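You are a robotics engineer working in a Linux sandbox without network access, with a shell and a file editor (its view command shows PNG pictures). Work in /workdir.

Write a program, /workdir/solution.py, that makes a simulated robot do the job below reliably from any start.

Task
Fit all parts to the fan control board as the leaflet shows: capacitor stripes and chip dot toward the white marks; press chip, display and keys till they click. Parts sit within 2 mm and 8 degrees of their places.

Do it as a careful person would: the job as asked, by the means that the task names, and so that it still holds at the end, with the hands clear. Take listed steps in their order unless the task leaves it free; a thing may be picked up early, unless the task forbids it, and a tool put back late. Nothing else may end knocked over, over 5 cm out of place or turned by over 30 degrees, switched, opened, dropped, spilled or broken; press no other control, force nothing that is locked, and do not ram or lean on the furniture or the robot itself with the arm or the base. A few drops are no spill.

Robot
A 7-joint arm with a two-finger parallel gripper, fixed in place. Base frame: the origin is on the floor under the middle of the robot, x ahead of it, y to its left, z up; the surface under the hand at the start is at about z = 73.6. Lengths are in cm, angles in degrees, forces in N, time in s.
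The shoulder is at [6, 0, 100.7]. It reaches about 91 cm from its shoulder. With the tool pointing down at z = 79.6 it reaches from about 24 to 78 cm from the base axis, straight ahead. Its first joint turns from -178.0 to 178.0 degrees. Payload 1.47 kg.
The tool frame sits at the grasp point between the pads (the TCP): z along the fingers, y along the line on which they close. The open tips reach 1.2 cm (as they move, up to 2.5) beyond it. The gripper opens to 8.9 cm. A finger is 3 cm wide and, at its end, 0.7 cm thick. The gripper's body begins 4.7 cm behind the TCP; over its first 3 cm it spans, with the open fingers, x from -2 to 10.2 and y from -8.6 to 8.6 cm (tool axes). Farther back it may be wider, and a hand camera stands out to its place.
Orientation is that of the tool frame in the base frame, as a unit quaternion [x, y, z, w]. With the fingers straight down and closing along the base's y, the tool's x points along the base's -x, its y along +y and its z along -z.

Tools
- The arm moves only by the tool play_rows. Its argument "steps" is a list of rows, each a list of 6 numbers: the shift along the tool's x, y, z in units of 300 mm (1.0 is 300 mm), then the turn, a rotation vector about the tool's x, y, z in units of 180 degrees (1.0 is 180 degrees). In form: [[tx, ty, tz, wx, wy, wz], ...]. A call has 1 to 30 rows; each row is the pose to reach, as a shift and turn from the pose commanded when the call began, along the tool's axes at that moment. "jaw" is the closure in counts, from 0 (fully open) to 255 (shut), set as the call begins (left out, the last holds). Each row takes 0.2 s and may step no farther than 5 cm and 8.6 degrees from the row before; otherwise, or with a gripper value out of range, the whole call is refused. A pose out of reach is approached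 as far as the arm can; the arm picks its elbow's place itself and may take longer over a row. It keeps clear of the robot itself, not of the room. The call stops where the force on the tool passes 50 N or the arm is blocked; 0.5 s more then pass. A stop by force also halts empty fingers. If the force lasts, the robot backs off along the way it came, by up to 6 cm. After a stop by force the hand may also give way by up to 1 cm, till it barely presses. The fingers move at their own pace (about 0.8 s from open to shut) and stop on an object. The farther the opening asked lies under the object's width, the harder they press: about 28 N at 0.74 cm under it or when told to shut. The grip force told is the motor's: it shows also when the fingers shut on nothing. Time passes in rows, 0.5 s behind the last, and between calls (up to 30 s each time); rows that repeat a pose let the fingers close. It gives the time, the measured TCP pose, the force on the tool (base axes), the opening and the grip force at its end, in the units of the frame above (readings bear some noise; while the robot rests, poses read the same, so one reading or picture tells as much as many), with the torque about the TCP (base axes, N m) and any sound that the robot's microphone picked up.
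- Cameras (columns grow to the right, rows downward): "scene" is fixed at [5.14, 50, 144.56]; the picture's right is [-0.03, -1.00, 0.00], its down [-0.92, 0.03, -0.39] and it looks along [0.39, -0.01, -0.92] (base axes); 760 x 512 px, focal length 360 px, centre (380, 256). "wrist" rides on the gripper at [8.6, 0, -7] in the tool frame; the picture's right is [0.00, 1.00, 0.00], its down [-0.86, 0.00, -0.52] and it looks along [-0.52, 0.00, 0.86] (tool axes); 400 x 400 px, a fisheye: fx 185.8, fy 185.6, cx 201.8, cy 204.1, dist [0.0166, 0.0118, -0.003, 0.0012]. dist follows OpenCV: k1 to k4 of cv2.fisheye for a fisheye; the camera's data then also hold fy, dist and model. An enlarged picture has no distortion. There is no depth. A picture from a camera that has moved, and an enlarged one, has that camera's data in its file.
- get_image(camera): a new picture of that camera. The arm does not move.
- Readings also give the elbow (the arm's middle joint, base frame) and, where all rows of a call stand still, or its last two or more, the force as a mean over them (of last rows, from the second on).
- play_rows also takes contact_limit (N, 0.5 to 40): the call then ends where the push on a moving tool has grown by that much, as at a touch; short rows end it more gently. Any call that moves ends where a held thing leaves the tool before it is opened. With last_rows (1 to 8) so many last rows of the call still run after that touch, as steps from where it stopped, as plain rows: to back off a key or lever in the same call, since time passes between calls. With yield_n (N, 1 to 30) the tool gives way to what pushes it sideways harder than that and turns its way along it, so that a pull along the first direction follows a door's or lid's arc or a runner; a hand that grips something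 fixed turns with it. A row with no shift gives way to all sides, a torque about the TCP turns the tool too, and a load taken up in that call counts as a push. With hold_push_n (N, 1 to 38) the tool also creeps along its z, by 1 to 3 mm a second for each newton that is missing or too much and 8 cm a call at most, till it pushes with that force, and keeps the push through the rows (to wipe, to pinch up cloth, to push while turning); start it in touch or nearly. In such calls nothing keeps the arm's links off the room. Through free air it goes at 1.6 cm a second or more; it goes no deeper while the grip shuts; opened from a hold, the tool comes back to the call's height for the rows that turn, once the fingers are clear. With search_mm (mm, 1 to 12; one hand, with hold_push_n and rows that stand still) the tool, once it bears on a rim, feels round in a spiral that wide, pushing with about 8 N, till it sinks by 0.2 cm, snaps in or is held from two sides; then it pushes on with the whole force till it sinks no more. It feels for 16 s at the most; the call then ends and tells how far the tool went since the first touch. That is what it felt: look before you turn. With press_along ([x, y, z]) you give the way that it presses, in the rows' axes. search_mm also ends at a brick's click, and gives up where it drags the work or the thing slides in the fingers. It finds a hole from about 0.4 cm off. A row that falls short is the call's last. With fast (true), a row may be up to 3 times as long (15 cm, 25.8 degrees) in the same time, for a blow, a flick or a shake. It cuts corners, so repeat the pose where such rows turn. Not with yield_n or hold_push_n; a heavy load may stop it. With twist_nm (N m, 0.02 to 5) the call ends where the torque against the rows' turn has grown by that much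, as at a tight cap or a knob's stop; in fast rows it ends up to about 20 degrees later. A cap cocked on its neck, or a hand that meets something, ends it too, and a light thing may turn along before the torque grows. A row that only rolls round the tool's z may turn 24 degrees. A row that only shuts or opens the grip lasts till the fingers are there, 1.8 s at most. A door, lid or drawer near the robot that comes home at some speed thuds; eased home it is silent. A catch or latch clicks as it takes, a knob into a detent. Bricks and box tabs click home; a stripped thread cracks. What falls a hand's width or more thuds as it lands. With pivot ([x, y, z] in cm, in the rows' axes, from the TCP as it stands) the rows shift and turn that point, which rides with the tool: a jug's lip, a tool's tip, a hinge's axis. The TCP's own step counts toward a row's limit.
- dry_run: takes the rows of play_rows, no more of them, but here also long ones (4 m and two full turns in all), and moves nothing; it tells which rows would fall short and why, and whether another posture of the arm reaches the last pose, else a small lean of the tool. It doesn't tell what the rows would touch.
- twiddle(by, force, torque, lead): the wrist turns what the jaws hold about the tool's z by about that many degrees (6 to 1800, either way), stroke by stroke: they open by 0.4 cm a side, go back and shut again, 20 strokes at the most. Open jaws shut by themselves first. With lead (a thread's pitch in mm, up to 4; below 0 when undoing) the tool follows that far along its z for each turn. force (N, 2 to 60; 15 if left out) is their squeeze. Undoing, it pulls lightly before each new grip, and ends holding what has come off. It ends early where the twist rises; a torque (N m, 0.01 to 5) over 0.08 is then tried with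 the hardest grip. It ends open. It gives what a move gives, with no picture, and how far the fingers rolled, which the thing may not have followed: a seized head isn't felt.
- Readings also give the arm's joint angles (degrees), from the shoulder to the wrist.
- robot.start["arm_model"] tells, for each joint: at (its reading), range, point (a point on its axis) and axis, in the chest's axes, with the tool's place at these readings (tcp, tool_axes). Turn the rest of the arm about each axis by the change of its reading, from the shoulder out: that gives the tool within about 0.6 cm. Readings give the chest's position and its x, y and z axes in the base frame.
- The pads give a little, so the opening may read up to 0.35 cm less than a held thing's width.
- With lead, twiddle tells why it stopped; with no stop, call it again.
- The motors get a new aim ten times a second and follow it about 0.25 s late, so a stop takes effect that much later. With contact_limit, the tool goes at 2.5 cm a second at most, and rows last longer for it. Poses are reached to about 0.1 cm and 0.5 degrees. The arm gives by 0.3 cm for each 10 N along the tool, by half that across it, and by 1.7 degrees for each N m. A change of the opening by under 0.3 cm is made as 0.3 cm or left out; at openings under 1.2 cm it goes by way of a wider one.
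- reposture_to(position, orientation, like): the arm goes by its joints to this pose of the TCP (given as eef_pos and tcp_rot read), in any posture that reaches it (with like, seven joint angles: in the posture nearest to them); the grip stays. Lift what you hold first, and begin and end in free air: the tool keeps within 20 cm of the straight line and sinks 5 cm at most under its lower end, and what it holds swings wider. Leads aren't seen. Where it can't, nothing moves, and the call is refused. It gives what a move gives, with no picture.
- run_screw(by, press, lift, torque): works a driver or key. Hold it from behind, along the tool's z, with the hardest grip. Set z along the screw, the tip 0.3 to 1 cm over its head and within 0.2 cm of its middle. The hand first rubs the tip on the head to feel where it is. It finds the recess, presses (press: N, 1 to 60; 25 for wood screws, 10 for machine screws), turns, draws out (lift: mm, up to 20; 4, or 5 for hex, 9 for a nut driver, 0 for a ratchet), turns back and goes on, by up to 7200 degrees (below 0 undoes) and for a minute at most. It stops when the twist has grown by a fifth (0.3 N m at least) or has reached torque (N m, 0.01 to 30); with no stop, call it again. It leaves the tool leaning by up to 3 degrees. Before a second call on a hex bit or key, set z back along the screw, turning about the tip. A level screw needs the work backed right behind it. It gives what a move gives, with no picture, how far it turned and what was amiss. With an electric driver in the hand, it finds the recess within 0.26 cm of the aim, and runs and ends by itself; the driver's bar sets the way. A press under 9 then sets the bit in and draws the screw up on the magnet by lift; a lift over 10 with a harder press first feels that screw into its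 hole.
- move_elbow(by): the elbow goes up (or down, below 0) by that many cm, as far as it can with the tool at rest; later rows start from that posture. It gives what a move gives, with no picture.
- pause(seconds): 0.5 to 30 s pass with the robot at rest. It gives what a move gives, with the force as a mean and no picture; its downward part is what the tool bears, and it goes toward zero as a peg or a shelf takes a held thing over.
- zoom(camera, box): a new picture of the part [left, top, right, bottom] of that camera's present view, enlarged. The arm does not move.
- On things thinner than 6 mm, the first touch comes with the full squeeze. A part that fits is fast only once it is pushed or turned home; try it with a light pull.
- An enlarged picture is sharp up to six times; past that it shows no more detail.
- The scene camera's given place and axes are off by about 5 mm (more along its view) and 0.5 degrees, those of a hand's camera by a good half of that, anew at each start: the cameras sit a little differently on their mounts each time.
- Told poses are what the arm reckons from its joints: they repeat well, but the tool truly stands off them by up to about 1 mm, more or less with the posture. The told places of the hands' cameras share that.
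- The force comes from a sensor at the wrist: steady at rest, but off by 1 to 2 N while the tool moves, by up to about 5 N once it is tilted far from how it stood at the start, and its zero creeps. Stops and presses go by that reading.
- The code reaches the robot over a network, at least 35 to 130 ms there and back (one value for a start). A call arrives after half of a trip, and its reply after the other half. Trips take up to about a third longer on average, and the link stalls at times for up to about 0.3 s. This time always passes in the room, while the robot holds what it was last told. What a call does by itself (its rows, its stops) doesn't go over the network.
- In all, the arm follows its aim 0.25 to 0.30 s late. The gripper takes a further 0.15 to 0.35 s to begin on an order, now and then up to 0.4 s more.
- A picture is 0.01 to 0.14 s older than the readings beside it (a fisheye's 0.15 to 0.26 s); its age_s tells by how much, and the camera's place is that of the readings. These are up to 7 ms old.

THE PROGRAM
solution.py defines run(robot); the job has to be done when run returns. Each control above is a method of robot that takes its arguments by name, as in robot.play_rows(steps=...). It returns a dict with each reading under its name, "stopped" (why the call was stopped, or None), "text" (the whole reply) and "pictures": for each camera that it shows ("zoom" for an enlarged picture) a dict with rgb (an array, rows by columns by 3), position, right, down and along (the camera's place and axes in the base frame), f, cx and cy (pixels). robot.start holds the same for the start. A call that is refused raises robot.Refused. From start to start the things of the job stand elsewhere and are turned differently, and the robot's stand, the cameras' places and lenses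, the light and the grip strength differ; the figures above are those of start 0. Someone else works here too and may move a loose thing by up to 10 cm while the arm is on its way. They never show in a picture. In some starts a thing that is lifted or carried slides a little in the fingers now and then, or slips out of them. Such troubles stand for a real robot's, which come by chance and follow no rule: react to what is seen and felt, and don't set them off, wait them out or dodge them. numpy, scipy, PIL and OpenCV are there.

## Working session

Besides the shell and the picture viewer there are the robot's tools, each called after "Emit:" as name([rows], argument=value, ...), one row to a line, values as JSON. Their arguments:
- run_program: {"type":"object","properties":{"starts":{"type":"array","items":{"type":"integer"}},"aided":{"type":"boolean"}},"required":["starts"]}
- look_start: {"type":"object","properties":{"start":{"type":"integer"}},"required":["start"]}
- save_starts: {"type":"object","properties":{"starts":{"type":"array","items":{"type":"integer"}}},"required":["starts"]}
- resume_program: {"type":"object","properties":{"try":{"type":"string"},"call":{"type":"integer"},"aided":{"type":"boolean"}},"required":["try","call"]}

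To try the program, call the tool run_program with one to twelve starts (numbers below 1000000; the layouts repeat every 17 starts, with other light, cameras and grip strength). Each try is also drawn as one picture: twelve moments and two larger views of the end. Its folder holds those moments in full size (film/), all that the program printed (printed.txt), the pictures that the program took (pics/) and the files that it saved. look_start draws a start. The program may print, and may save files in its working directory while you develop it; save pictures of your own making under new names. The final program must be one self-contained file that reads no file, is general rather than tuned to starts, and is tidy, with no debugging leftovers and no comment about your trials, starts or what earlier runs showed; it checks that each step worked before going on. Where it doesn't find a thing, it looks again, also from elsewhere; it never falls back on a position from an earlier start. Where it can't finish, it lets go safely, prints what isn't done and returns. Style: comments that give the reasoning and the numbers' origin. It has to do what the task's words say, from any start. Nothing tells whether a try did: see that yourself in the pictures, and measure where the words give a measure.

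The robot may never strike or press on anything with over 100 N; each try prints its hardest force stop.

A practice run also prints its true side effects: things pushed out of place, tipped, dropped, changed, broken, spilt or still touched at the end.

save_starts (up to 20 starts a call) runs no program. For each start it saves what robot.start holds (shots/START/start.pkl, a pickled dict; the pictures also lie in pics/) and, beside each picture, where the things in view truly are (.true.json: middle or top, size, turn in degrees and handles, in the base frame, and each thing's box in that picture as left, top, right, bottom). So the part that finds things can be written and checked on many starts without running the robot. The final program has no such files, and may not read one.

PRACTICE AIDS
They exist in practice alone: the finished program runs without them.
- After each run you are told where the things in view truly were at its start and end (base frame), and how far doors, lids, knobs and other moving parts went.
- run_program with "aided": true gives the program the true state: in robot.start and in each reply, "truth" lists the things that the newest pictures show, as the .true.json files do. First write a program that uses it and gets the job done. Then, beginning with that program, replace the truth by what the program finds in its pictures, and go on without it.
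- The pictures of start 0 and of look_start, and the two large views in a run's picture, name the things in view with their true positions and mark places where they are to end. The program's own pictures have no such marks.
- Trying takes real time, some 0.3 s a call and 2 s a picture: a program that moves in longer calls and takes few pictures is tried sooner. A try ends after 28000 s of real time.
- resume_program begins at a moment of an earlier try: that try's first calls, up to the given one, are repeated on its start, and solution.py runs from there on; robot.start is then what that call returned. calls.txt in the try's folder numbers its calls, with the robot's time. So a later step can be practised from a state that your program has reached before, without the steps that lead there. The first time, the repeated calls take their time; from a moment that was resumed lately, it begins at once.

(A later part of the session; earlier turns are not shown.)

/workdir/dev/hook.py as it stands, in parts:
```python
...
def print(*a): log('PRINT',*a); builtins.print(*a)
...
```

```bash
cd /workdir; for r in 030_start11 030_start28 030_start45 031_start11 031_start45 032_start11 032_start28 033_start11 033_start28 033_start45 033_start62 033_start79 033_start96 034_start11 034_start28 040_start113; do echo "== $r $(wc -l < runs/$r/calls.txt)"; grep -i -E "stick|lever|fitted|Not " runs/$r/printed.txt | cut -c1-160 | head -8; done
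```

```text
== 030_start11 86
== 030_start28 86
== 030_start45 86
== 031_start11 121
== 031_start45 122
== 032_start11 117
buzzer: sticks
== 032_start28 149
buzzer: sticks
== 033_start11 187
== 033_start28 191
== 033_start45 122
== 033_start62 155
== 033_start79 124
== 033_start96 157
== 034_start11 273
== 034_start28 274
== 040_start113 3267
display: it does not go into its holes
display: it is not where it was seen
chip: it is not where it was seen
Not fitted: display, white key
```

```bash
cd /workdir && for f in x1 x2 x3 x4 x5; do echo "#### $f"; head -c 2500 dev/$f.py; done
```

```text
#### x1
def run(robot):
    robot=Spy(robot); arm=Arm(robot); eyes=Eyes(arm)
    T=robot.start['truth']; 
    C=[('buzz',18.2,67.1,-45),('purple',55.2,30.0,-45),('buzz',23.6,76.8,-45),('buzz',56.6,43.3,-87),('purple',46.1,-21.5,-92)]
    t,dirn=[(t,c[3]) for c in C for t in T if c[0] in t['name'] and norm(np.array(t['centre'][:2])-c[1:3])<1][0]
    shape=TN[t['name']]; base=np.array(t['centre'])-UP*(shape.height+shape.foot)/2
    def near(): 
        eyes.look(arm.tip,6)
        return [(x['name'][-9:-3],x['centre'],x.get('tilt')) for x in sorted(_S['truth'],key=lambda x:norm(np.array(x.get('centre',[0,0,0]))-base))[:2]]
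    w=2*shape.half[0]+.05
    tools=[pose(base+UP*(tip_reach(w)+.15),leaning(dirn+a)) for a in (90,-90)]
    tool=min(tools,key=lambda T:best_posture(T)[1])
    arm.set_width(w+1.2); arm.travel(raised(tool,5),Bodies([STAND])); print(near())
    arm.move(raised(tool,1)); arm.move(tool,pace=.2); arm.settle(); arm.zero=arm.force
    def M(): return np.array(robot.pause(seconds=.5)['moment'])*100
    m0=M()
    arm.set_width(w-.75); print('grip',arm.width,arm.force-arm.zero)
    def lift():
        for d in (.3,.5,.7):
            arm.shift(d*UP,pace=.2); arm.settle(); print(' lift',arm.force-arm.zero,M()-m0)
        print(near())
    lift(); arm.move(tool,pace=.2)
    way=ring(dirn); ax=np.cross(UP,way)
    for k in range(7):
        F=arm.tip+arm.tool[:3,1]*np.sign(arm.tool[:3,1]@way)*(w/2+.7)
        goal=pose(F+UP*GIVE[2]*(arm.bearing-5)+GIVE*(arm.force-arm.zero)*[1,1,0],rot(ax*4))@pose(-F)@arm.tool
        arm.move(goal,pace=.1); print(' lever',4*k+4,(arm.force-arm.zero).round(1),round((M()-m0)@ax),round(F[2]-base[2],2),arm.width)
    print(near()); arm.ease(); lift()
#### x2
import os
_N=int(os.getcwd().split('start')[-1])
def _survey(s,*a):
    if a: raise StopIteration
    T=s.arm.robot.start['truth']; w=s.world
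    C=[('buzz',18.2,67.1),('purple',55.2,30.0),('buzz',23.6,76.8),('buzz',56.6,43.3),('purple',46.1,-21.5)]
    if _N in(29,63): C=[('yellow',57.3,29)]
    t=[t for c in C for t in T if c[0] in t['name'] and norm(np.array(t['centre'][:2])-c[1:3])<2.5 and t['tilt']<20][0]
    near=[u for u in T if u['name'] in TN and norm(np.subtract(u['centre'],t['centre']))<8]
    w.patches=[w.patch_around(np.array(u['centre']),1.0) for u in near]
    shape=TN[t['name']]; seat=[e for e in SEATS if e[0] is shape][0]; SEATS.remove(seat); SEATS.insert(0,seat)
    s.unseen=99; s.find(shape); s.unseen=99; w.things.sort(key=lambda u:norm(u.centre-t['centre']))
    def stop(*a,**k): raise StopIteration
    trace(Handler,'set_down',stop); trace(Fitter,'press',stop)
    def stop2(f,*a,**k):
        _S['k']=_S.get('k',0)+1
        if _S['k']>1: raise StopIteration
    trace(Fitter,'advance',stop2)
Lookout.survey=_survey
def _m(r,a,*x,**k):
    f=sys._getframe(2)
    if f.f_code.co_name=='pry':
        h=f.f_locals['self']; _S['j']=_S.get('j',0)+1; X=h.load_pose
        if _S['j']%2==1:
            h.eyes.look(apply(X,h.shape.middle),3)
            log('   pry',(a.force-a.zero).round(),(100*_S['moment']+np.cross(a.tool[:3,3]-X[:3,3],a.force-a.zero)).round(),a.grip_force,a.width,truth(h.shape,X))
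trace(Arm,'move',None,_m)
#### x3
def _unstick(self,thing,place):
    arm=self.arm; planner=Planner(self.world,thing,place); pad=planner.pad
    way=planner.towing(); self.tow(pad,way); self.let_go(); thing.pose=pose(way)@thing.pose
    P=Planner(self.world,thing,place,self.picks)
    self.eyes.look(thing.centre,3); T=[t for t in _S['truth'] if TN.get(t['name']) is BUZZER][0]
    across=_N in(62,96)
    best=None
    for yaw,lean,tw in product((0,180,10,-10,170,190),(0,5,10),(0,180)):
        axes=leaning(T['yaw']+yaw+90*across,lean); tool=pose([*thing.centre[:2],P.floor+.5*axes[2,0]],axes)@pose([min(lean,1),0,-tip_reach(1.65)])@spin(tw)
        c=best_posture(raised(tool,HOVER))[1]+lean/3+abs((yaw+90)%180-90)/20
        if best is None or c<best[0]: best=(c,tool,yaw,lean)
    log('   twist grip',best[0],best[2:],T['yaw'])
    self.grasp(thing,Grip(0,inv(thing.pose)@best[1],1.65),squeeze=1.65)
    def show(k):
        X=self.load_pose; self.eyes.look(apply(X,self.shape.middle),3); T=[t for t in _S['truth'] if TN.get(t['name']) is BUZZER]
        log('   twist',k,(arm.force-arm.zero).round(),arm.width,truth(self.shape,X),T and T[0]['centre'][2])
    def rock(a,f):
        c=arm.tip; R=rot(-a*sliding_axes(arm.tool)[:,0])
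        arm.move(pose(GIVE*(arm.force-arm.zero-f*UP))@pose(c,R)@pose(-c)@arm.tool)
    for _ in range(3): rock(0,4)
    s=1; tilt=0
    for k in range(30):
        self.eyes.look(arm.tip,3); t=[t for t in _S['truth'] if TN.get(t['name']) is BUZZER][0]['tilt']
        if t>35: break
        if k%3==0: show(k)
        arm.set_width(3.6)
        if _N==45 and k%5==4 and t<8:
            s=-s
            for _ in range(8): rock(3*s,3)
        while tilt<t+(8 if _N==11 else 12): rock(3*s,3); tilt+=3
        rock(0,2)
        arm.set_width(0)
        if arm.width<1: break
    arm.ease()
    if not self.draw_out(): self.let_go(); raise Trouble('sticks')
Handler.unstick=_unstick
#### x4
import os
_N=int(os.getcwd().split('start')[-1])
def _track(self,shape,p):
    r=self.arm.robot; S=r.start['pictures']['scene']; out=[]; t0=_S['clock']
    def tr(p,h=110):
        u=to_pixels(S,apply(inv(camera_pose(S)),p)); b=np.clip(np.r_[u-h,u+h],0,[760,512,760,512]).astype(int)
        _S['truth']=[]
        try: r.zoom(camera='scene',box=b.tolist())
        except r.Refused: pass
        T=list(_S['truth']); r.get_image(camera='wrist'); T+=_S['truth']
        K=[t.centre for t in self.world.things if t.shape is shape]+_S.setdefault('old',[])
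        T=[t for t in T if TN.get(t['name']) is shape and all(norm(k-t['centre'])>1.2 for k in K)]
        return min(T,key=lambda t:norm(p-t['centre'])) if T else None
    p0=p; last=None
    for dt in (0,1,2,4,8,16,30):
        if dt: r.pause(seconds=dt)
        t=tr(p)
        if t is None: out.append('?'); continue
        p=np.array(t['centre']); out.append(f"{norm((p-p0)[:2]):.1f}")
        if last is not None and norm(p-last)<.15 and dt>1: break
        last=p
    _S['old'].append(p)
    return ' '.join(out),t and (round(p[2]-self.world.table[2,3],1),t['tilt'])
def _work2(self):
    self.prepare(); arm=self.arm; w=self.world; self.lookout.find(CHIP); self.lookout.unseen=99
    for k,(shape,place) in enumerate([e for e in SEATS if e[0].round]):
        try:
            self.lookout.unseen=99; thing=self.lookout.find(shape); w.things.remove(thing); self.picks=[]
            self.pick_up(thing,place,False)
            v=(5,25)[(k+_N)%2]
            way=unit((w.board[:3,3]-arm.tip)*[1,1,0]); arm.shift(UP*max(0,w.board[2,3]+3-arm.tip[2]))
            for _ in range(4):
                if w.floor(arm.tip+way*v*.2)[0]<w.table[2,3]+.1: break
                arm.shift(-3.5*w.bench[:3,1])
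            row=np.r_[way*v*.2@arm.tool[:3,:3]/30,0,0,0]; p=apply(self.load_pose,shape.middle)
            arm.note(arm.robot.play_rows(steps=np.outer([1,2,3,4],row).tolist(),jaw=120)); self.note_empty()
            log('DROP',shape.name[:6],v,*_track(self,shape,p))
        except Trouble as e: log('trouble',e); self.recover()
    return []
Fitter.work=_work2
#### x5
_ST=[[[0.9999996735666563, -0.0007353680351914011, 0.00033481402855116074, -0.1896549846194055], [0.0007360360932637919, 0.9999977299646698, -0.001999579049841218, 0.1339406923428299], [-0.00033334284199438565, 0.001999824832321489, 0.9999979447894829, 0.020514432829029646], [0.0, 0.0, 0.0, 1.0]], [1.0217585563659668, 0.9835176467895508, 0.9954838752746582], [[[0.6840035608525415, 0.7294786690487725, 1.1994832261796798e-05, 14.579029548811166], [-0.7294786683050001, 0.6840035607604155, -3.681081936285061e-05, 61.55011368058295], [-3.505721549319867e-05, 1.64287572572115e-05, 0.9999999992505436, 73.54], [0.0, 0.0, 0.0, 1.0]], [[0.6833692747051919, 0.730072896593567, -6.9554426991290424e-06, 50.55380591954585], [-0.7300728965819673, 0.6833692745268446, -1.758041705398328e-05, 23.561943108964375], [-8.08185017060682e-06, 1.7091897049558664e-05, 0.9999999998212752, 73.54], [0.0, 0.0, 0.0, 1.0]]], [[0.7363879781406866, 0.676559491582046, -3.3807828139281124e-07, 32.1842721726676], [-0.6765594915813973, 0.7363879781390611, -1.8400512004392615e-06, 42.23861611882523], [-9.959473225665621e-07, 1.583721653340074e-06, 0.9999999999982501, 76.74000000000001], [0.0, 0.0, 0.0, 1.0]], [[0.7725282266740402, 0.31747237136602907, -0.5499194781157446, 47.98059147190231], [-0.6349804235463244, 0.38627861610811, -0.6690206965786142, 54.33763851860064], [2.6547941678658175e-05, 0.866025475466417, 0.4999998751383577, 73.84], [0.0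, 0.0, 0.0, 1.0]], [[0.6857572278607912, 0.7278303479132964, 9.535771219209157e-05, 37.56832718569371], [-0.7278303453847592, 0.6857572340520809, -6.543960723697516e-05, 60.02463495890788], [-0.00011302117306097984, -2.4528552948739886e-05, 0.9999999933122824, 73.54], [0.0, 0.0, 0.0, 1.0]], [[0.814513560195263, 0.1290078658857172, -0.5656188034335947, 56.99081758234635], [-0.5586551786198467, -0.08848176196603594, -0.8246668231477567, 4.304864938814644], [-0.15643545524997157, 0.987688183759935, 1.317408444866702e-06, 74.46900065152477], [0.0, 0.0, 0.0, 1.0]]]
def run(robot):
    robot=Spy(robot); arm=Arm(robot); L=Lookout(arm,Eyes(arm))
    L.eyes.error,L.eyes.gains,pads,board,leaflet,table,X=map(np.array,_ST); w=L.world=World(list(pads),board,leaflet,table)
    for s,pl in SEATS[:13]: w.fitted[pl]=(s,pose(pl))
    print('start',arm.joints,arm.tool[:3,3])
    for tried in ([pose()],):
        g,T=Planner(w,Thing(.6,BROWN,X),SEATS[13][1],tried).plan(); goal=above(X@g.tool,HOVER)
    print(arm.route(goal,w.obstacles(),[]))
    note=arm.note
    def n(r): 
```

```bash
cd /workdir && cut -c1-220 runs/034_start11/printed.txt | tail -32; echo; cut -c1-220 runs/032_start28/printed.txt | tail -30; echo; cut -c1-200 runs/028_start11/printed.txt | tail -25; ls runs/032_start28/pics | grep -c zoom.png; cat dev/hook.py
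```

```text
buzzer: it slipped out of the fingers
CRASH

buzzer: sticks
CRASH

buzzer: it slipped out of the fingers
CRASH
46
# ---- dev hook
import builtins, pickle, time, traceback, sys
np.set_printoptions(precision=2,suppress=True,linewidth=200)
_t0=time.time(); _S=dict(clock=0,n=0,calls=0,truth={},tag='')
def log(*a):
    with open('log.txt','a') as f: builtins.print(f"[{_S['calls']} {_S['clock']:.0f}s/{time.time()-_t0:.0f} v{_S['n']}]",*[round(float(x),2) if isinstance(x,(float,np.floating)) else x for x in a],file=f)
def print(*a): log('PRINT',*a); builtins.print(*a)
class Spy:
    def __init__(s,r): s._r=r; s.start=r.start; s.Refused=r.Refused
    def __getattr__(s,k):
        f=getattr(s._r,k)
        def g(**kw):
            try: r=f(**kw)
            except s.Refused as e: log('REFUSED',k,e,np.array(kw.get('like',[])),np.array(kw.get('position',[]))); raise
            _S['calls']+=1; _S['moment']=np.array(r.get('moment',_S.get('moment')))
            _S['clock']=r.get('clock',_S['clock'])
            if r.get('truth'): _S['truth']=r['truth']
            if k=='reposture_to' and np.abs(np.array(r['joint angles'])-kw['like']).max()>12: log('POSTURE',np.array(kw['like']),r['joint angles'])
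            if r.get('heard') or (r.get('stopped') and 'as much as was asked' not in r['stopped']): log('   ',k,'heard',r.get('heard'),'stopped',r.get('stopped'))
            return r
        return g
_zoom=Eyes.zoom
def _z(self,c):
    v=_zoom(self,c); p={k:x for k,x in v.lens.items() if k!='rgb'}; fr=sys._getframe(1)
    while fr.f_code.co_name in('z','look','<listcomp>','<genexpr>'): fr=fr.f_back
    p.update(png=cv2.imencode('.png',v.lens['rgb'])[1].tobytes(),T=self.arm.tool,width=self.arm.width,q=self.arm.joints,error=self.error,gains=self.gains.copy(),truth=_S['truth'],tag=_S['tag'])
    pickle.dump(p,open(f"{_S['n']:03d}_{fr.f_code.co_name}.pkl",'wb')); v.n=_S['n']; _S['v']=v; _S['n']+=1; return v
Eyes.zoom=_z
def dump_world(w,name,**more):
    pickle.dump(dict(pads=w.pads,board=w.board,leaflet=w.leaflet,table=w.table,clutter=[tuple(s) for s in w.clutter],fitted=[(s.name,X) for s,X in w.fitted.values()],things=[(t.score,t.shape.name,t.pose,t.roll_known) for t in w.things],patches=[(p.cells,p.strength) for p in w.patches],**more),open(name+'.pk','wb'))
TN={'round buzzer':BUZZER,'terminal strip':TERMINAL,'blue relay':RELAY,'small purple capacitor':PURPLE,'tall brown capacitor':BROWN,'copper choke':CHOKE,'yellow filter capacitor':YELLOW,'grey motor capacitor':GREY,'finned board cooler':COOLER,'small transformer':TRANSFORMER,'long chip':CHIP,'two-digit display':DISPLAY,'cream key cap':WHITE_KEY,'red key cap':RED_KEY}
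def truth(shape,X,F=None):
    """true centre less the centre at F (or X); tilt; yaw less F's"""
    F=X if F is None else F; m=UP*(shape.height+shape.foot)/2; T=[t for t in _S['truth'] if TN.get(t['name']) is shape]
    if not T: return 'T-'
    t=min(T,key=lambda t:norm(apply(X,m)-t['centre']))
    return f"T{t['centre']-apply(F,m)} tilt {t.get('tilt')}/{angle_between(F[:3,2],UP):.0f} yaw {wrap(t.get('yaw',0)-heading(F[:3,0])):.0f}"
def trace(cls,name,pre=None,post=None):
    f=getattr(cls,name)
    def g(*a,**k):
        if pre: pre(*a,**k)
        r=f(*a,**k)
        if post: post(r,*a,**k)
        return r
    setattr(cls,name,g)
def _fit(s,shape,place,**k):
    if _S.get('place')!=place: log('=====',shape.name,place)
    _S['place']=place; dump_world(s.world,f"w{_S['calls']:04d}",error=s.eyes.error,gains=s.eyes.gains)
trace(Fitter,'advance',_fit)
_work=Fitter.work
def _w(s):
    left=_work(s); lost=[]
    while left and s.world and s.world.things and len(lost)<2:
        print('GIVEUP',left[0][0].name); lost.append(left[0]); SEATS.remove(left[0]); s.prepare=lambda:True; s.picks=[]; left=_work(s)
    return left+lost
Fitter.work=_w
trace(Handler,'draw_out',None,lambda r,s,p:log('  draw',s.arm.bearing))
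_sr=stands_right
def stands_right(shape,X,views,o):
    r=_sr(shape,X,views,o)
    if _S['rate']<.3 or not r: log('  review',shape.name,r,_S['rate'])
    return r
def _plan(r,s):
    g,X=r[:2]; t=s.thing; tool=t.pose@g.tool; dump_world(s.world,f"p{_S['calls']:04d}",thing=(t.shape.name,t.pose))
    log(f"  plan r{norm((t.centre-SHOULDER)[:2]):.0f} t{angle_between(t.pose[:3,2],UP):.0f} ->",'seat' if X is None else f"t{angle_between(X[:3,2],UP):.0f} {X[:3,3]}",f"c{g.cost:.1f} w{g.width:.1f} lean{angle_between(tool[:3,2],-UP):.0f}/{angle_between(((pose() if X is None else X)@g.tool)[:3,2],-UP):.0f} tip{apply(g.tool,UP*tip_reach(g.width)).round(1)} y{g.tool[:3,1]}")
trace(Planner,'plan',None,_plan); trace(Planner,'lever',None,lambda r,s:log('  lever',r[0].cost,r[1],'lean',angle_between((s.thing.pose@r[0].tool)[:3,2],-UP),(s.thing.pose@r[0].tool)[:3,1]@s.pad[:3,:3]*np.sign(r[1]))); trace(Planner,'haul',lambda s:log('  haul'))
def _c0(s,t): _S['X0']=t.pose
def _c1(r,s,t): log('  confirm',t.centre-apply(_S['X0'],t.shape.middle),'rate',_S['rate'],truth(t.shape,t.pose))
trace(Handler,'confirm',_c0,_c1)
_rate=rate
def rate(*a): _S['rate']=_rate(*a); return _S['rate']
def _l0(s,*a,**k): _S['G0']=s.grip.tool
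def _l1(r,s,*a,**k):
    sh=s.shape; X0=s.arm.tool@inv(_S['G0']); X=s.load_pose; A=sliding_axes(s.arm.tool)
    pickle.dump(dict(shape=sh.name,X0=X0,X=X,view=_S['n']-1,a=a,k=k),open(f"h{_S['n']-1:03d}.pk",'wb'))
    log('  load',(apply(X,sh.middle)-apply(X0,sh.middle))@A,(rotvec(X@inv(X0))@A).round(),'w',s.arm.width,s.arm.grip_force,'sup',edge_support(sh,X,[_S['v']],None),truth(sh,X))
trace(Handler,'look_at_load',_l0,_l1)
def _t0_(s,*a,**k): _S['B0']=s.world.board.copy()
def _t1(r,s,spot=(0,0,0),*a,**k): log('  board',bool(r),apply(s.world.board,spot)-apply(_S['B0'],spot),rotvec(s.world.board@inv(_S['B0']))[2])
trace(Lookout,'track_board',_t0_,_t1); trace(Lookout,'locate_board',_t0_,_t1)
def _sv(r,s,*a): log('survey',len(s.world.patches),'patches',len(s.world.things),'things'); dump_world(s.world,f"s{_S['calls']:04d}")
trace(Lookout,'survey',None,_sv)
_identify=identify
def identify(views,cells,floors,others,shapes,axis):
    m=_identify(views,cells,floors,others,shapes,axis)
    pickle.dump(dict(views=[v.n for v in views],cells=cells,floors=floors,axis=axis,others=others.__dict__,m=(m.score,m.shape and m.shape.name,m.pose,m.way_is_clear)),open(f"i{views[0].n:03d}_{len(views)}_{len(cells)}.pk",'wb'))
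    log(' id',[v.n for v in views],cells.mean(0),m.score,*((m.shape.name,m.way_is_clear,truth(m.shape,m.pose)) if m.shape else ()))
    return m
_run=run
def run(robot):
    try: _run(Spy(robot))
    except Exception: log(traceback.format_exc()); builtins.print('CRASH')
    log('end')
_adj=adjust_camera
def adjust_camera(s,b):
    e,B=_adj(s,b)
    log('camera',e[:3,3],rotvec(e),'board',B[:3,3],heading(B[:3,0]),'holes',[len(x[1]) for x in s],'miss',np.array([np.median(norm(to_pixels(v.lens,apply(inv(v.camera@e)@B,h))-p,axis=1))/v.scale(B[:3,3]) for v,p,h in s if len(p)]))
    return e,B

def _tap(r,s,seat,h): _S['seat']=seat; _S['F']=s; log('   tap', s.offset(seat, s.load_pose), s.arm.force - s.arm.zero)
trace(Fitter,'tap',None,_tap)
def _push(r,a,*k):
    s=_S.get('F'); log('   pushed',s.offset(_S['seat'],s.load_pose) if s and s.shape else a.tip-_S.get('top',0),a.force-a.zero,a.clicked)
trace(Arm,'push',None,_push)
trace(Arm,'touch',None,lambda r,a,*k:log('   touch',r,a.tip-_S.get('top',0)) if a.width<.3 else None)
def _cs(s,shape,seat): _S['top']=apply(s.world.board@seat,UP*shape.height); dump_world(s.world,f"e{_S['n']:03d}",shape=shape.name,seat=seat)
trace(Fitter,'check_seat',_cs,lambda r,s,shape,seat:log('   seat',_S['rate'],truth(shape,s.world.board@seat)))
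```

```bash
cd /workdir && for r in 030_start11 031_start11 032_start28 033_start28; do echo "== $r"; grep -v " id " runs/$r/log.txt | cut -c1-170 | tail -16; done; ls runs/032_start28/pics | grep zoom.png | sort -n | tail -24 | tr '\n' ' '; python3 - <<'E'
import glob,os,cv2,numpy as np
fs=sorted(glob.glob('runs/031_start11/pics/*_zoom.png'),key=lambda f:int(os.path.basename(f).split('_')[0]))
print(len(fs))
ims=[cv2.resize(cv2.imread(f),(260,260),interpolation=cv2.INTER_AREA) for f in fs[16:40]]
for k,im in enumerate(ims): cv2.putText(im,str(16+k),(3,16),0,.5,(255,0,0),2)
c=6
while len(ims)%c: ims.append(ims[0]*0)
cv2.imwrite('v/a.png',np.vstack([np.hstack(ims[i:i+c]) for i in range(0,len(ims),c)]))
E
```

```text
== 030_start11
           ~~~~~~~~~~~~^^
  File "solution.py", line 2718, in prepare
    self.lookout.survey()
    ~~~~~~~~~~~~~~~~~~~^^
  File "solution.py", line 2864, in _survey
    s.find(shape); w.things.sort(key=lambda u:norm(u.centre-t['centre']))
    ~~~~~~^^^^^^^
  File "solution.py", line 1948, in find
    self.survey(rows)
    ~~~~~~~~~~~^^^^^^
  File "solution.py", line 2856, in _survey
    if a: raise StopIteration
          ^^^^^^^^^^^^^^^^^^^
StopIteration

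[86 106s/124 v34] end
== 031_start11
  File "solution.py", line 2750, in run
    left = Fitter(Lookout(arm, Eyes(arm))).work()
  File "solution.py", line 2806, in _w
    left=_work(s); lost=[]
  File "solution.py", line 2737, in work
    self.advance(shape, place, elsewhere=troubles in (2, 5))
    ~~~~~~~~~~~~^^^^^^^^^^^^^^^^^^^^^^^^^^^^^^^^^^^^^^^^^^^^
  File "solution.py", line 2795, in g
    if pre: pre(*a,**k)
            ~~~^^^^^^^^
  File "solution.py", line 2871, in stop2
    if _S['k']>1: raise StopIteration
                  ^^^^^^^^^^^^^^^^^^^
StopIteration

[121 163s/373 v35] end
== 032_start28
  File "solution.py", line 2750, in run
    left = Fitter(Lookout(arm, Eyes(arm))).work()
  File "solution.py", line 2806, in _w
    left=_work(s); lost=[]
  File "solution.py", line 2737, in work
    self.advance(shape, place, elsewhere=troubles in (2, 5))
    ~~~~~~~~~~~~^^^^^^^^^^^^^^^^^^^^^^^^^^^^^^^^^^^^^^^^^^^^
  File "solution.py", line 2795, in g
    if pre: pre(*a,**k)
            ~~~^^^^^^^^
  File "solution.py", line 2871, in stop2
    if _S['k']>1: raise StopIteration
                  ^^^^^^^^^^^^^^^^^^^
StopIteration

[149 172s/741 v46] end
== 033_start28
  File "solution.py", line 2750, in run
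    left = Fitter(Lookout(arm, Eyes(arm))).work()
  File "solution.py", line 2806, in _w
    left=_work(s); lost=[]
  File "solution.py", line 2737, in work
    self.advance(shape, place, elsewhere=troubles in (2, 5))
    ~~~~~~~~~~~~^^^^^^^^^^^^^^^^^^^^^^^^^^^^^^^^^^^^^^^^^^^^
  File "solution.py", line 2795, in g
    if pre: pre(*a,**k)
            ~~~^^^^^^^^
  File "solution.py", line 2871, in stop2
    if _S['k']>1: raise StopIteration
                  ^^^^^^^^^^^^^^^^^^^
StopIteration

[191 227s/1032 v43] end
067_zoom.png 070_zoom.png 074_zoom.png 075_zoom.png 078_zoom.png 082_zoom.png 085_zoom.png 090_zoom.png 108_zoom.png 116_zoom.png 120_zoom.png 123_zoom.png 126_zoom.png 130_zoom.png 133_zoom.png 136_zoom.png 140_zoom.png 143_zoom.png 146_zoom.png 150_zoom.png 153_zoom.png 156_zoom.png 160_zoom.png 163_zoom.png 35
```

View /workdir/v/a.png

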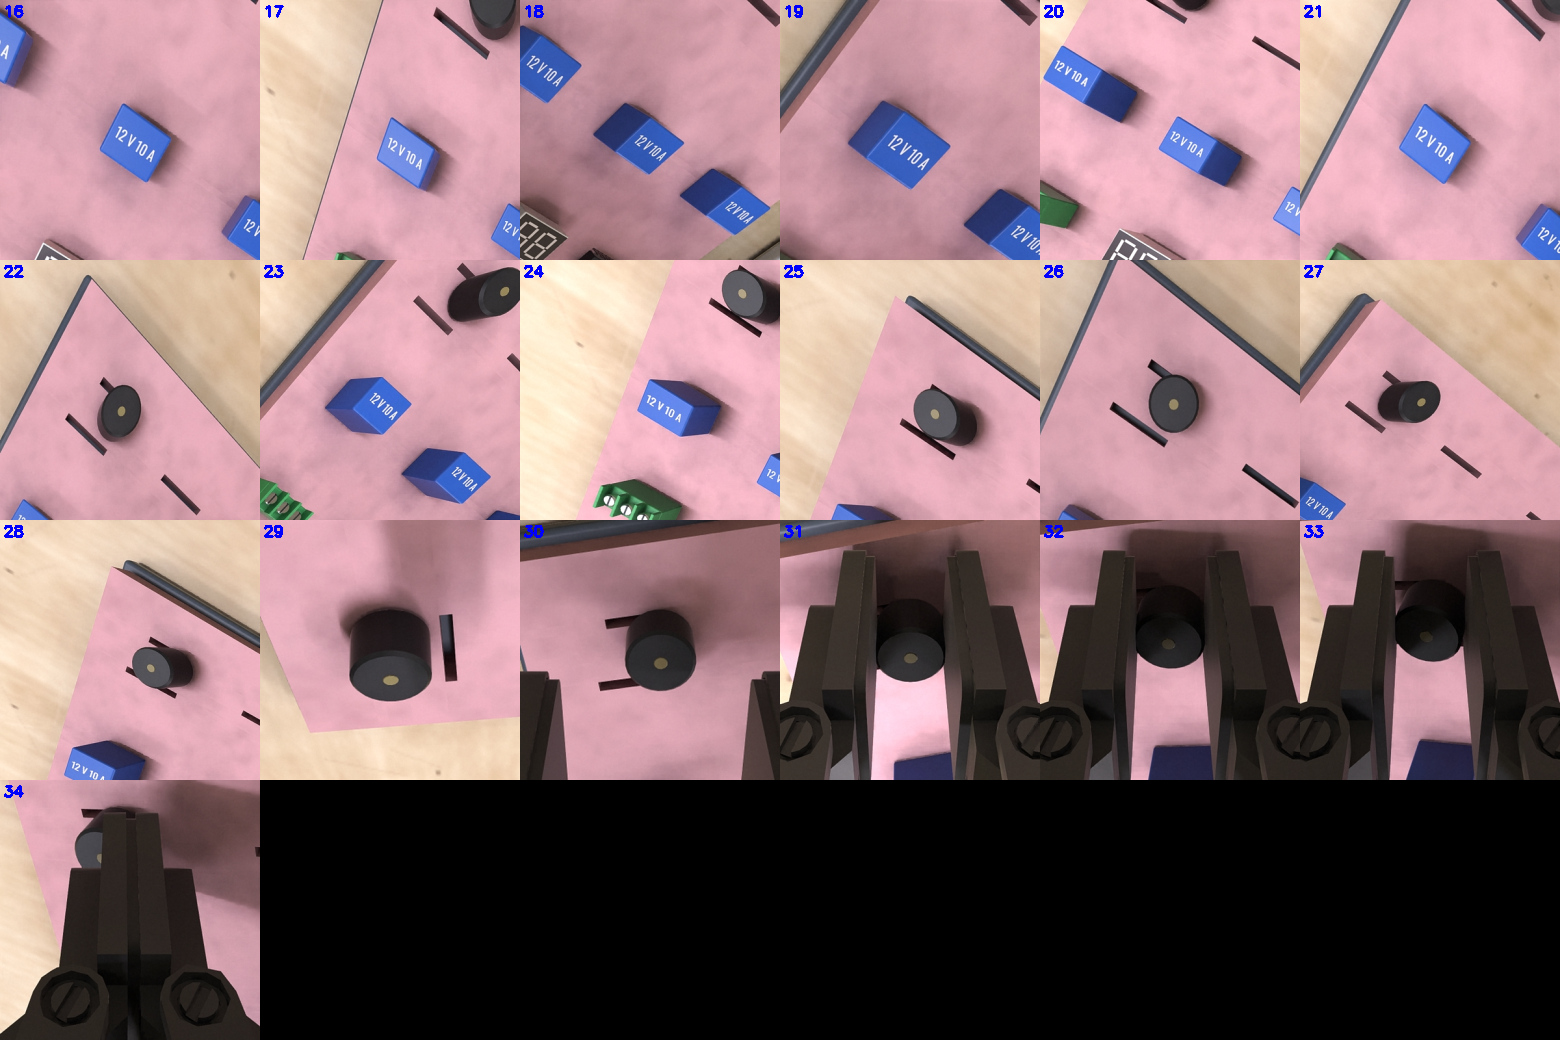

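```bash
cd /workdir && for r in 031_start11 032_start11 032_start28 033_start11 033_start28 033_start62 034_start11 034_start28; do echo "== $r"; sed '/Traceback/,$d' runs/$r/log.txt | grep -v -E " id |camera|board|touch" | cut -c1-150 | tail -16; done
```

```text
== 031_start11
[73 86s/106 v29] ===== buzzer (-1.2, -3.6, 0)
[73 86s/107 v29]   plan r79 t0 -> t31 [20.51 45.44 74.54] c2.1 w1.6 lean30/15 tip[-0.5 -0.8  0.8] y[ 0.87 -0.5  -0.  ]
[77 96s/116 v30]   confirm [-0.06  0.02  0.  ] rate 0.54 T[-0.03 -0.08 -0.03] tilt 0/0 yaw -22
[84 108s/156 v30]   draw False 0.01
[85 113s/186 v30]   tow [-5.59 -5.72 -0.  ] [-0.13  0.12  0.93] 1.67
[87 116s/194 v30]   lever 1.57 44 lean 5.0 [1. 0. 0.]
[91 121s/199 v31]   confirm [ 0.14 -0.12  0.  ] rate 0.6 T[-0.08 -0.04 -0.03] tilt 0/0 yaw -13
[98 131s/244 v32]    pry [-1. -0.  5.] [ -5. -13.   1.] 27.5 1.67 T[ 0.08  0.08 -0.03] tilt 0/0 yaw -8
[102 135s/290 v33]    pry [-1. -1.  9.] [-19. -20.  -1.] 27.5 1.72 T[ 0.23  0.21 -0.13] tilt 3/8 yaw -9
[106 139s/318 v34]    pry [-1. -1. 10.] [-38. -32.  -3.] 28.0 1.8 T[ 0.3   0.22 -0.3 ] tilt 2/16 yaw -8
[108 142s/336 v34]     play_rows heard None stopped stopped in row 3: the held thing left the tool; the commanded pose is now the measured one
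[110 144s/343 v35]    pry [-0. -1.  1.] [ -2. -10.  -4.] 20.4 0.0 T[-0.15  1.14 -1.13] tilt 0/25 yaw -6
[111 149s/356 v35]   tow [5.59 5.72 0.  ] [-0.22 -0.59  0.39] 0.0
[116 157s/366 v35]   draw True 0.46
[119 161s/371 v35] PRINT buzzer: it slipped out of the fingers
== 032_start11
[73 91s/115 v29] ===== buzzer (-1.2, -3.6, 0)
[73 91s/116 v29]   plan r79 t0 -> t25 [20.24 45.17 74.58] c1.6 w1.6 lean25/0 tip[0.  0.9 0.7] y[ 1. -0.  0.]
[77 99s/124 v30]   confirm [0.01 0.06 0.  ] rate 0.65 T[-0.05 -0.08 -0.02] tilt 0/0 yaw -130
[84 112s/173 v30]   draw False 1.22
[85 113s/180 v30]    twist room [35, 50] -1 50
[88 116s/205 v31]    twist 0 [-0. -0.  4.] [-1.  5.  1.] 1.67 T[-0.02 -0.07  0.02] tilt 0/0 yaw -123 -35.0
[91 119s/244 v32]    twist -7 [-0. -0.  6.] [-11.   3.   3.] 1.67 T[-0.08 -0.01  0.14] tilt 0/0 yaw -121 -39.0
[94 122s/284 v33]    twist -14 [-0. -0.  7.] [-0. 10.  8.] 1.67 T[-0.08 -0.03  0.04] tilt 0/0 yaw -120 -46.0
[97 125s/325 v34]    twist -21 [-0. -0.  9.] [-12.   3.   3.] 1.67 T[-0.09 -0.04  0.04] tilt 0/0 yaw -121 -54.0
[100 128s/365 v35]    twist -29 [-0.  0.  9.] [-13.  -5.   1.] 1.67 T[-0.06 -0.13  0.04] tilt 0/0 yaw -121 -61.0
[103 130s/408 v36]    twist -36 [-0. -0. 10.] [-15.   2.  -1.] 1.67 T[-0.11 -0.14  0.04] tilt 0/1 yaw -121 -68.0
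[106 133s/451 v37]    twist -43 [-0. -0. 10.] [-12.   7.   4.] 1.67 T[-0.23 -0.18  0.02] tilt 0/1 yaw -121 -75.0
[109 136s/495 v38]    twist -50 [-0. -0. 10.] [-1.  8. 10.] 1.67 T[-0.13 -0.07  0.02] tilt 0/1 yaw -121 -82.0
[113 143s/548 v38]   draw False -0.86
[115 146s/556 v38] PRINT buzzer: sticks
== 032_start28
[104 128s/285 v34]    twist 14 [-0. -0.  8.] [-17.  12.  -7.] 1.68 T[0.08 0.11 0.06] tilt 0/0 yaw -124 -26.0
[107 130s/316 v35]    twist 21 [-0. -0.  9.] [-4. -7.  2.] 1.68 T[0.13 0.02 0.06] tilt 0/0 yaw -136 -27.0
[110 133s/353 v36]    twist 29 [ 0. -1. 10.] [4. 8. 3.] 1.68 T[0.02 0.02 0.08] tilt 0/0 yaw -141 -26.0
[113 136s/388 v37]    twist 36 [-0. -0.  9.] [  2. -11.  -4.] 1.68 T[0.04 0.05 0.06] tilt 0/0 yaw -146 -26.0
[116 138s/422 v38]    twist 43 [ 0. -1.  9.] [-1. -3.  8.] 1.68 T[0.03 0.   0.07] tilt 0/0 yaw -158 -27.0
[119 141s/459 v39]    twist 50 [-0. -1. 10.] [-15.  15.   5.] 1.68 T[ 0.08 -0.11  0.09] tilt 0/0 yaw -163 -26.0
[122 144s/488 v40]    twist 57 [-0. -1. 11.] [-6.  5. -3.] 1.68 T[ 0.11 -0.15  0.08] tilt 0/0 yaw -169 -26.0
[125 146s/507 v41]    twist 64 [-0. -1. 10.] [-2.  5.  7.] 1.68 T[ 0.12 -0.1   0.08] tilt 0/0 yaw 177 -28.0
[128 149s/534 v42]    twist 71 [ 0. -1. 10.] [-4.  8.  3.] 1.68 T[ 0.14 -0.11  0.08] tilt 0/0 yaw 173 -29.0
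[131 152s/562 v43]    twist 79 [-0. -1. 10.] [-25.  16.  -1.] 1.68 T[ 0.13 -0.17  0.07] tilt 0/0 yaw 168 -26.0
[134 154s/597 v44]    twist 86 [ 1. -1. 10.] [-9. 11.  5.] 1.68 T[ 0.18 -0.01  0.07] tilt 0/0 yaw 157 -29.0
[137 157s/634 v45]    twist 93 [ 0. -1. 10.] [-0.  1.  5.] 1.68 T[ 0.21 -0.06  0.08] tilt 0/0 yaw 152 -28.0
[140 160s/674 v46]    twist 100 [ 0. -0. 10.] [-35.  21.  -2.] 1.68 T[ 0.14 -0.06  0.08] tilt 0/0 yaw 149 -27.0
[146 168s/736 v46]     play_rows heard None stopped stopped in row 1: the held thing left the tool; the commanded pose is now the measured one
[146 168s/736 v46]   draw False -0.42
[148 171s/740 v46] PRINT buzzer: sticks
== 033_start11
[85 114s/172 v30]   tow [-5.62 -5.69 -0.  ] [-0.28  0.03 -0.35] 1.67
[89 119s/182 v31]    twist grip 2.07 (180, 5) -124.0
[93 124s/187 v32]   confirm [-0.03  0.04  0.  ] rate 0.6 T[ 0.   -0.04 -0.02] tilt 0/0 yaw -120
[105 140s/294 v33]    twist 0 [-0. -0.  7.] 1.67 T[ 0.03 -0.13  0.01] tilt 0/2 yaw -111 75.8
[113 149s/372 v34]    twist 1 [-1. -1. 10.] 1.8 T[ 0.07 -0.16 -0.35] tilt 0/15 yaw -110 75.8
[121 158s/439 v35]    twist 2 [-0. -0.  7.] 1.67 T[ 0.21 -0.16  0.  ] tilt 0/2 yaw -112 75.8
[129 167s/518 v36]    twist 3 [-1. -1. 11.] 1.85 T[ 0.18 -0.22 -0.35] tilt 0/15 yaw -110 75.8
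[137 176s/596 v37]    twist 4 [-0. -0.  6.] 1.67 T[ 0.29 -0.1   0.01] tilt 0/2 yaw -112 75.8
[145 185s/682 v38]    twist 5 [-1. -1. 11.] 1.85 T[ 0.28 -0.24 -0.32] tilt 0/15 yaw -111 75.8
[153 194s/763 v39]    twist 6 [-0. -0.  7.] 1.67 T[ 0.27 -0.3   0.01] tilt 0/2 yaw -112 75.8
[161 203s/856 v40]    twist 7 [-1. -1. 11.] 1.85 T[ 0.36 -0.26 -0.33] tilt 0/15 yaw -112 75.8
[169 212s/927 v41]    twist 8 [-1.  1.  5.] 0.0 T[ 1.07 -0.95  0.01] tilt 0/2 yaw -116 75.8
[170 213s/932 v41]     play_rows heard None stopped stopped in row 1: the held thing left the tool; the commanded pose is now the measured one
[177 221s/981 v42]    twist 9 [0. 1. 9.] 0.0 T[ 1.22 -0.79  0.04] tilt 0/14 yaw -117 75.8
[182 228s/1004 v42]   draw True 0.26
[185 232s/1009 v42] PRINT buzzer: it slipped out of the fingers
== 033_start28
[89 113s/172 v31]    twist grip 1.89 (180, 5) -124.0
[93 117s/176 v32]   confirm [-0.03  0.14  0.  ] rate 0.6 T[ 0.09 -0.    0.06] tilt 0/0 yaw -119
[105 133s/259 v33]    twist 0 [-0. -1. 10.] 1.77 T[ 0.37  0.38 -0.14] tilt 1/8 yaw -111 75.8
[113 141s/337 v34]    twist 1 [-1.  0.  9.] 1.71 T[ 0.01  0.02 -0.05] tilt 3/8 yaw -109 75.9
[121 150s/409 v35]    twist 2 [-0. -1.  9.] 1.71 T[ 0.34  0.37 -0.08] tilt 4/9 yaw -110 75.9
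[129 158s/475 v36]    twist 3 [-1.  0.  9.] 1.71 T[ 0.02 -0.1  -0.04] tilt 3/8 yaw -109 75.9
[137 167s/566 v37]    twist 4 [-0. -1. 10.] 1.71 T[ 0.29  0.3  -0.07] tilt 5/9 yaw -110 75.9
[145 175s/649 v38]    twist 5 [-0.  0.  9.] 1.71 T[ 0.06  0.07 -0.07] tilt 3/8 yaw -109 75.9
[153 184s/723 v39]    twist 6 [-0. -0.  8.] 1.77 T[ 0.25  0.31 -0.16] tilt 1/9 yaw -110 75.8
[161 192s/803 v40]    twist 7 [-1.  0.  9.] 1.71 T[ 0.15  0.04 -0.06] tilt 3/8 yaw -109 75.9
[169 200s/886 v41]    twist 8 [-0. -1.  9.] 1.71 T[ 0.33  0.27 -0.07] tilt 4/9 yaw -110 75.9
[177 209s/966 v42]    twist 9 [-1.  0.  9.] 1.71 T[ 0.   -0.02 -0.06] tilt 3/8 yaw -108 75.9
[180 212s/999 v43]    pry [-1.  0.  9.] [12. 11. -6.] 28.1 1.68 T[-0.27 -0.46 -0.04] tilt 6/8 yaw -110
[181 213s/1013 v43]     play_rows heard None stopped stopped in row 3: the held thing left the tool; the commanded pose is now the measured one
[186 220s/1025 v43]   draw True 0.05
[189 225s/1030 v43] PRINT buzzer: it slipped out of the fingers
== 033_start62
[89 120s/180 v31]    twist grip 1.97 (180, 5) -136.0
[94 129s/187 v32]   confirm [ 0.18  0.11 -0.  ] rate 0.59 T[ 0.08 -0.18 -0.02] tilt 0/0 yaw -31
[105 149s/341 v33]    twist 0 [ 0. -0. 10.] 1.68 T[ 0.13 -0.24  0.04] tilt 0/2 yaw -20 75.4
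[109 159s/434 v34]    twist 1 [-0. -1. 11.] 1.73 T[ 0.15 -0.31  0.01] tilt 0/4 yaw -20 75.4
[113 168s/528 v35]    twist 2 [-1. -1. 11.] 1.73 T[ 0.2  -0.44 -0.03] tilt 0/6 yaw -21 75.4
[117 177s/616 v36]    twist 3 [-0. -1. 10.] 1.75 T[ 0.15 -0.28 -0.08] tilt 0/7 yaw -19 75.4
[121 187s/700 v37]    twist 4 [-0. -1. 10.] 1.8 T[ 0.11 -0.22 -0.12] tilt 0/10 yaw -18 75.4
[125 196s/782 v38]    twist 5 [-1. -1. 11.] 1.8 T[-0.18  0.08 -0.18] tilt 0/12 yaw -17 75.4
[129 206s/859 v39]    twist 6 [-1. -1. 12.] 1.8 T[-0.5   0.42 -0.23] tilt 0/14 yaw -16 75.4
[133 215s/935 v40]    twist 7 [-0. -1. 11.] 1.8 T[-0.91  0.84 -0.29] tilt 0/16 yaw -16 75.4
[137 224s/1020 v41]    twist 8 [-0. -1. 11.] 1.8 T[-1.19  1.08 -0.33] tilt 0/18 yaw -15 75.4
[141 234s/1106 v42]    twist 9 [-0. -1. 10.] 1.8 T[-1.34  1.24 -0.37] tilt 0/20 yaw -16 75.4
[145 243s/1152 v43]    twist 10 [-1. -1.  7.] 0.0 T[-0.53  2.6   0.03] tilt 0/22 yaw -19 75.4
[146 244s/1156 v43]     play_rows heard None stopped stopped in row 1: the held thing left the tool; the commanded pose is now the measured one
[150 250s/1164 v43]   draw True 0.1
[153 255s/1169 v43] PRINT buzzer: it slipped out of the fingers
== 034_start11
[84 113s/142 v30]   draw False 0.83
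[85 118s/167 v30]   tow [-5.62 -5.69 -0.  ] [ 0.03  0.19 -0.25] 1.67
[89 123s/177 v31]    twist grip 1.88 (180, 5) -124.0
[93 127s/182 v32]   confirm [0.05 0.17 0.  ] rate 0.62 T[ 0.02 -0.04 -0.04] tilt 0/0 yaw -120
[103 140s/246 v34]    twist 0 [-0. -0.  4.] 1.67 T[ 0.02  0.04 -0.04] tilt 0/0 yaw -111 75.8
[122 162s/368 v38]    twist 3 [-0. -0.  5.] 1.76 T[ 0.23  0.36 -0.21] tilt 0/9 yaw -112 75.8
[138 181s/475 v42]    twist 6 [-1.  0.  5.] 1.76 T[ 0.5   0.81 -0.12] tilt 0/9 yaw -113 75.9
[154 201s/590 v46]    twist 9 [-0.  0.  5.] 1.76 T[ 0.72  1.05 -0.23] tilt 0/9 yaw -113 75.8
[170 221s/713 v50]    twist 12 [-0. -0.  5.] 1.76 T[ 0.95  1.41 -0.21] tilt 0/9 yaw -114 75.8
[186 240s/820 v54]    twist 15 [-0.  0.  5.] 1.76 T[ 1.12  1.67 -0.22] tilt 0/9 yaw -114 75.8
[202 258s/907 v58]    twist 18 [-0.  0.  2.] 1.76 T[ 1.13  1.63 -0.3 ] tilt 0/9 yaw -115 75.8
[218 276s/1002 v62]    twist 21 [-0.  0.  3.] 1.76 T[ 1.19  1.73 -0.26] tilt 0/9 yaw -116 75.8
[234 294s/1095 v66]    twist 24 [-0.  0.  2.] 1.76 T[ 1.22  1.83 -0.29] tilt 0/9 yaw -117 75.8
[250 311s/1170 v70]    twist 27 [0. 0. 1.] 1.76 T[ 1.3   2.   -0.31] tilt 0/9 yaw -118 75.8
[268 336s/1245 v72]   draw True -0.21
[271 340s/1248 v72] PRINT buzzer: it slipped out of the fingers
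== 034_start28
[85 111s/161 v30]   tow [-5.55 -5.76 -0.  ] [-0.06 -0.07  0.29] 1.68
[89 115s/169 v31]    twist grip 1.91 (180, 5) -130.0
[93 119s/173 v32]   confirm [0.07 0.09 0.  ] rate 0.59 T[0.04 0.01 0.08] tilt 0/0 yaw -30
[103 131s/222 v34]    twist 0 [-0. -0.  4.] 1.68 T[0.08 0.   0.09] tilt 0/0 yaw -23 75.8
[123 154s/334 v38]    twist 3 [ 0. -1.  6.] 1.8 T[ 0.15  0.09 -0.2 ] tilt 0/12 yaw -17 75.8
[139 172s/421 v42]    twist 6 [ 0. -0.  5.] 1.8 T[ 0.25  0.22 -0.19] tilt 0/12 yaw -18 75.8
[155 191s/530 v46]    twist 9 [-0. -0.  5.] 1.8 T[ 0.32  0.23 -0.24] tilt 0/12 yaw -18 75.8
[171 208s/652 v50]    twist 12 [ 0. -0.  5.] 1.77 T[ 0.32  0.28 -0.25] tilt 0/12 yaw -19 75.8
[187 226s/766 v54]    twist 15 [-0. -0.  5.] 1.77 T[ 0.47  0.45 -0.25] tilt 0/12 yaw -19 75.8
[203 244s/856 v58]    twist 18 [ 0. -0.  5.] 1.77 T[ 0.57  0.61 -0.21] tilt 0/12 yaw -20 75.8
[219 262s/942 v62]    twist 21 [-0. -0.  4.] 1.77 T[ 0.71  0.79 -0.23] tilt 0/12 yaw -21 75.8
[235 280s/1041 v66]    twist 24 [-0. -0.  4.] 1.77 T[ 0.94  1.01 -0.26] tilt 0/12 yaw -22 75.8
[251 297s/1124 v70]    twist 27 [-0. -0.  3.] 1.77 T[ 1.23  1.32 -0.25] tilt 0/12 yaw -23 75.8
[268 317s/1212 v72]     play_rows heard None stopped stopped in row 1: the held thing left the tool; the commanded pose is now the measured one
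[269 318s/1214 v72]   draw True 0.14
[272 322s/1217 v72] PRINT buzzer: it slipped out of the fingers
```

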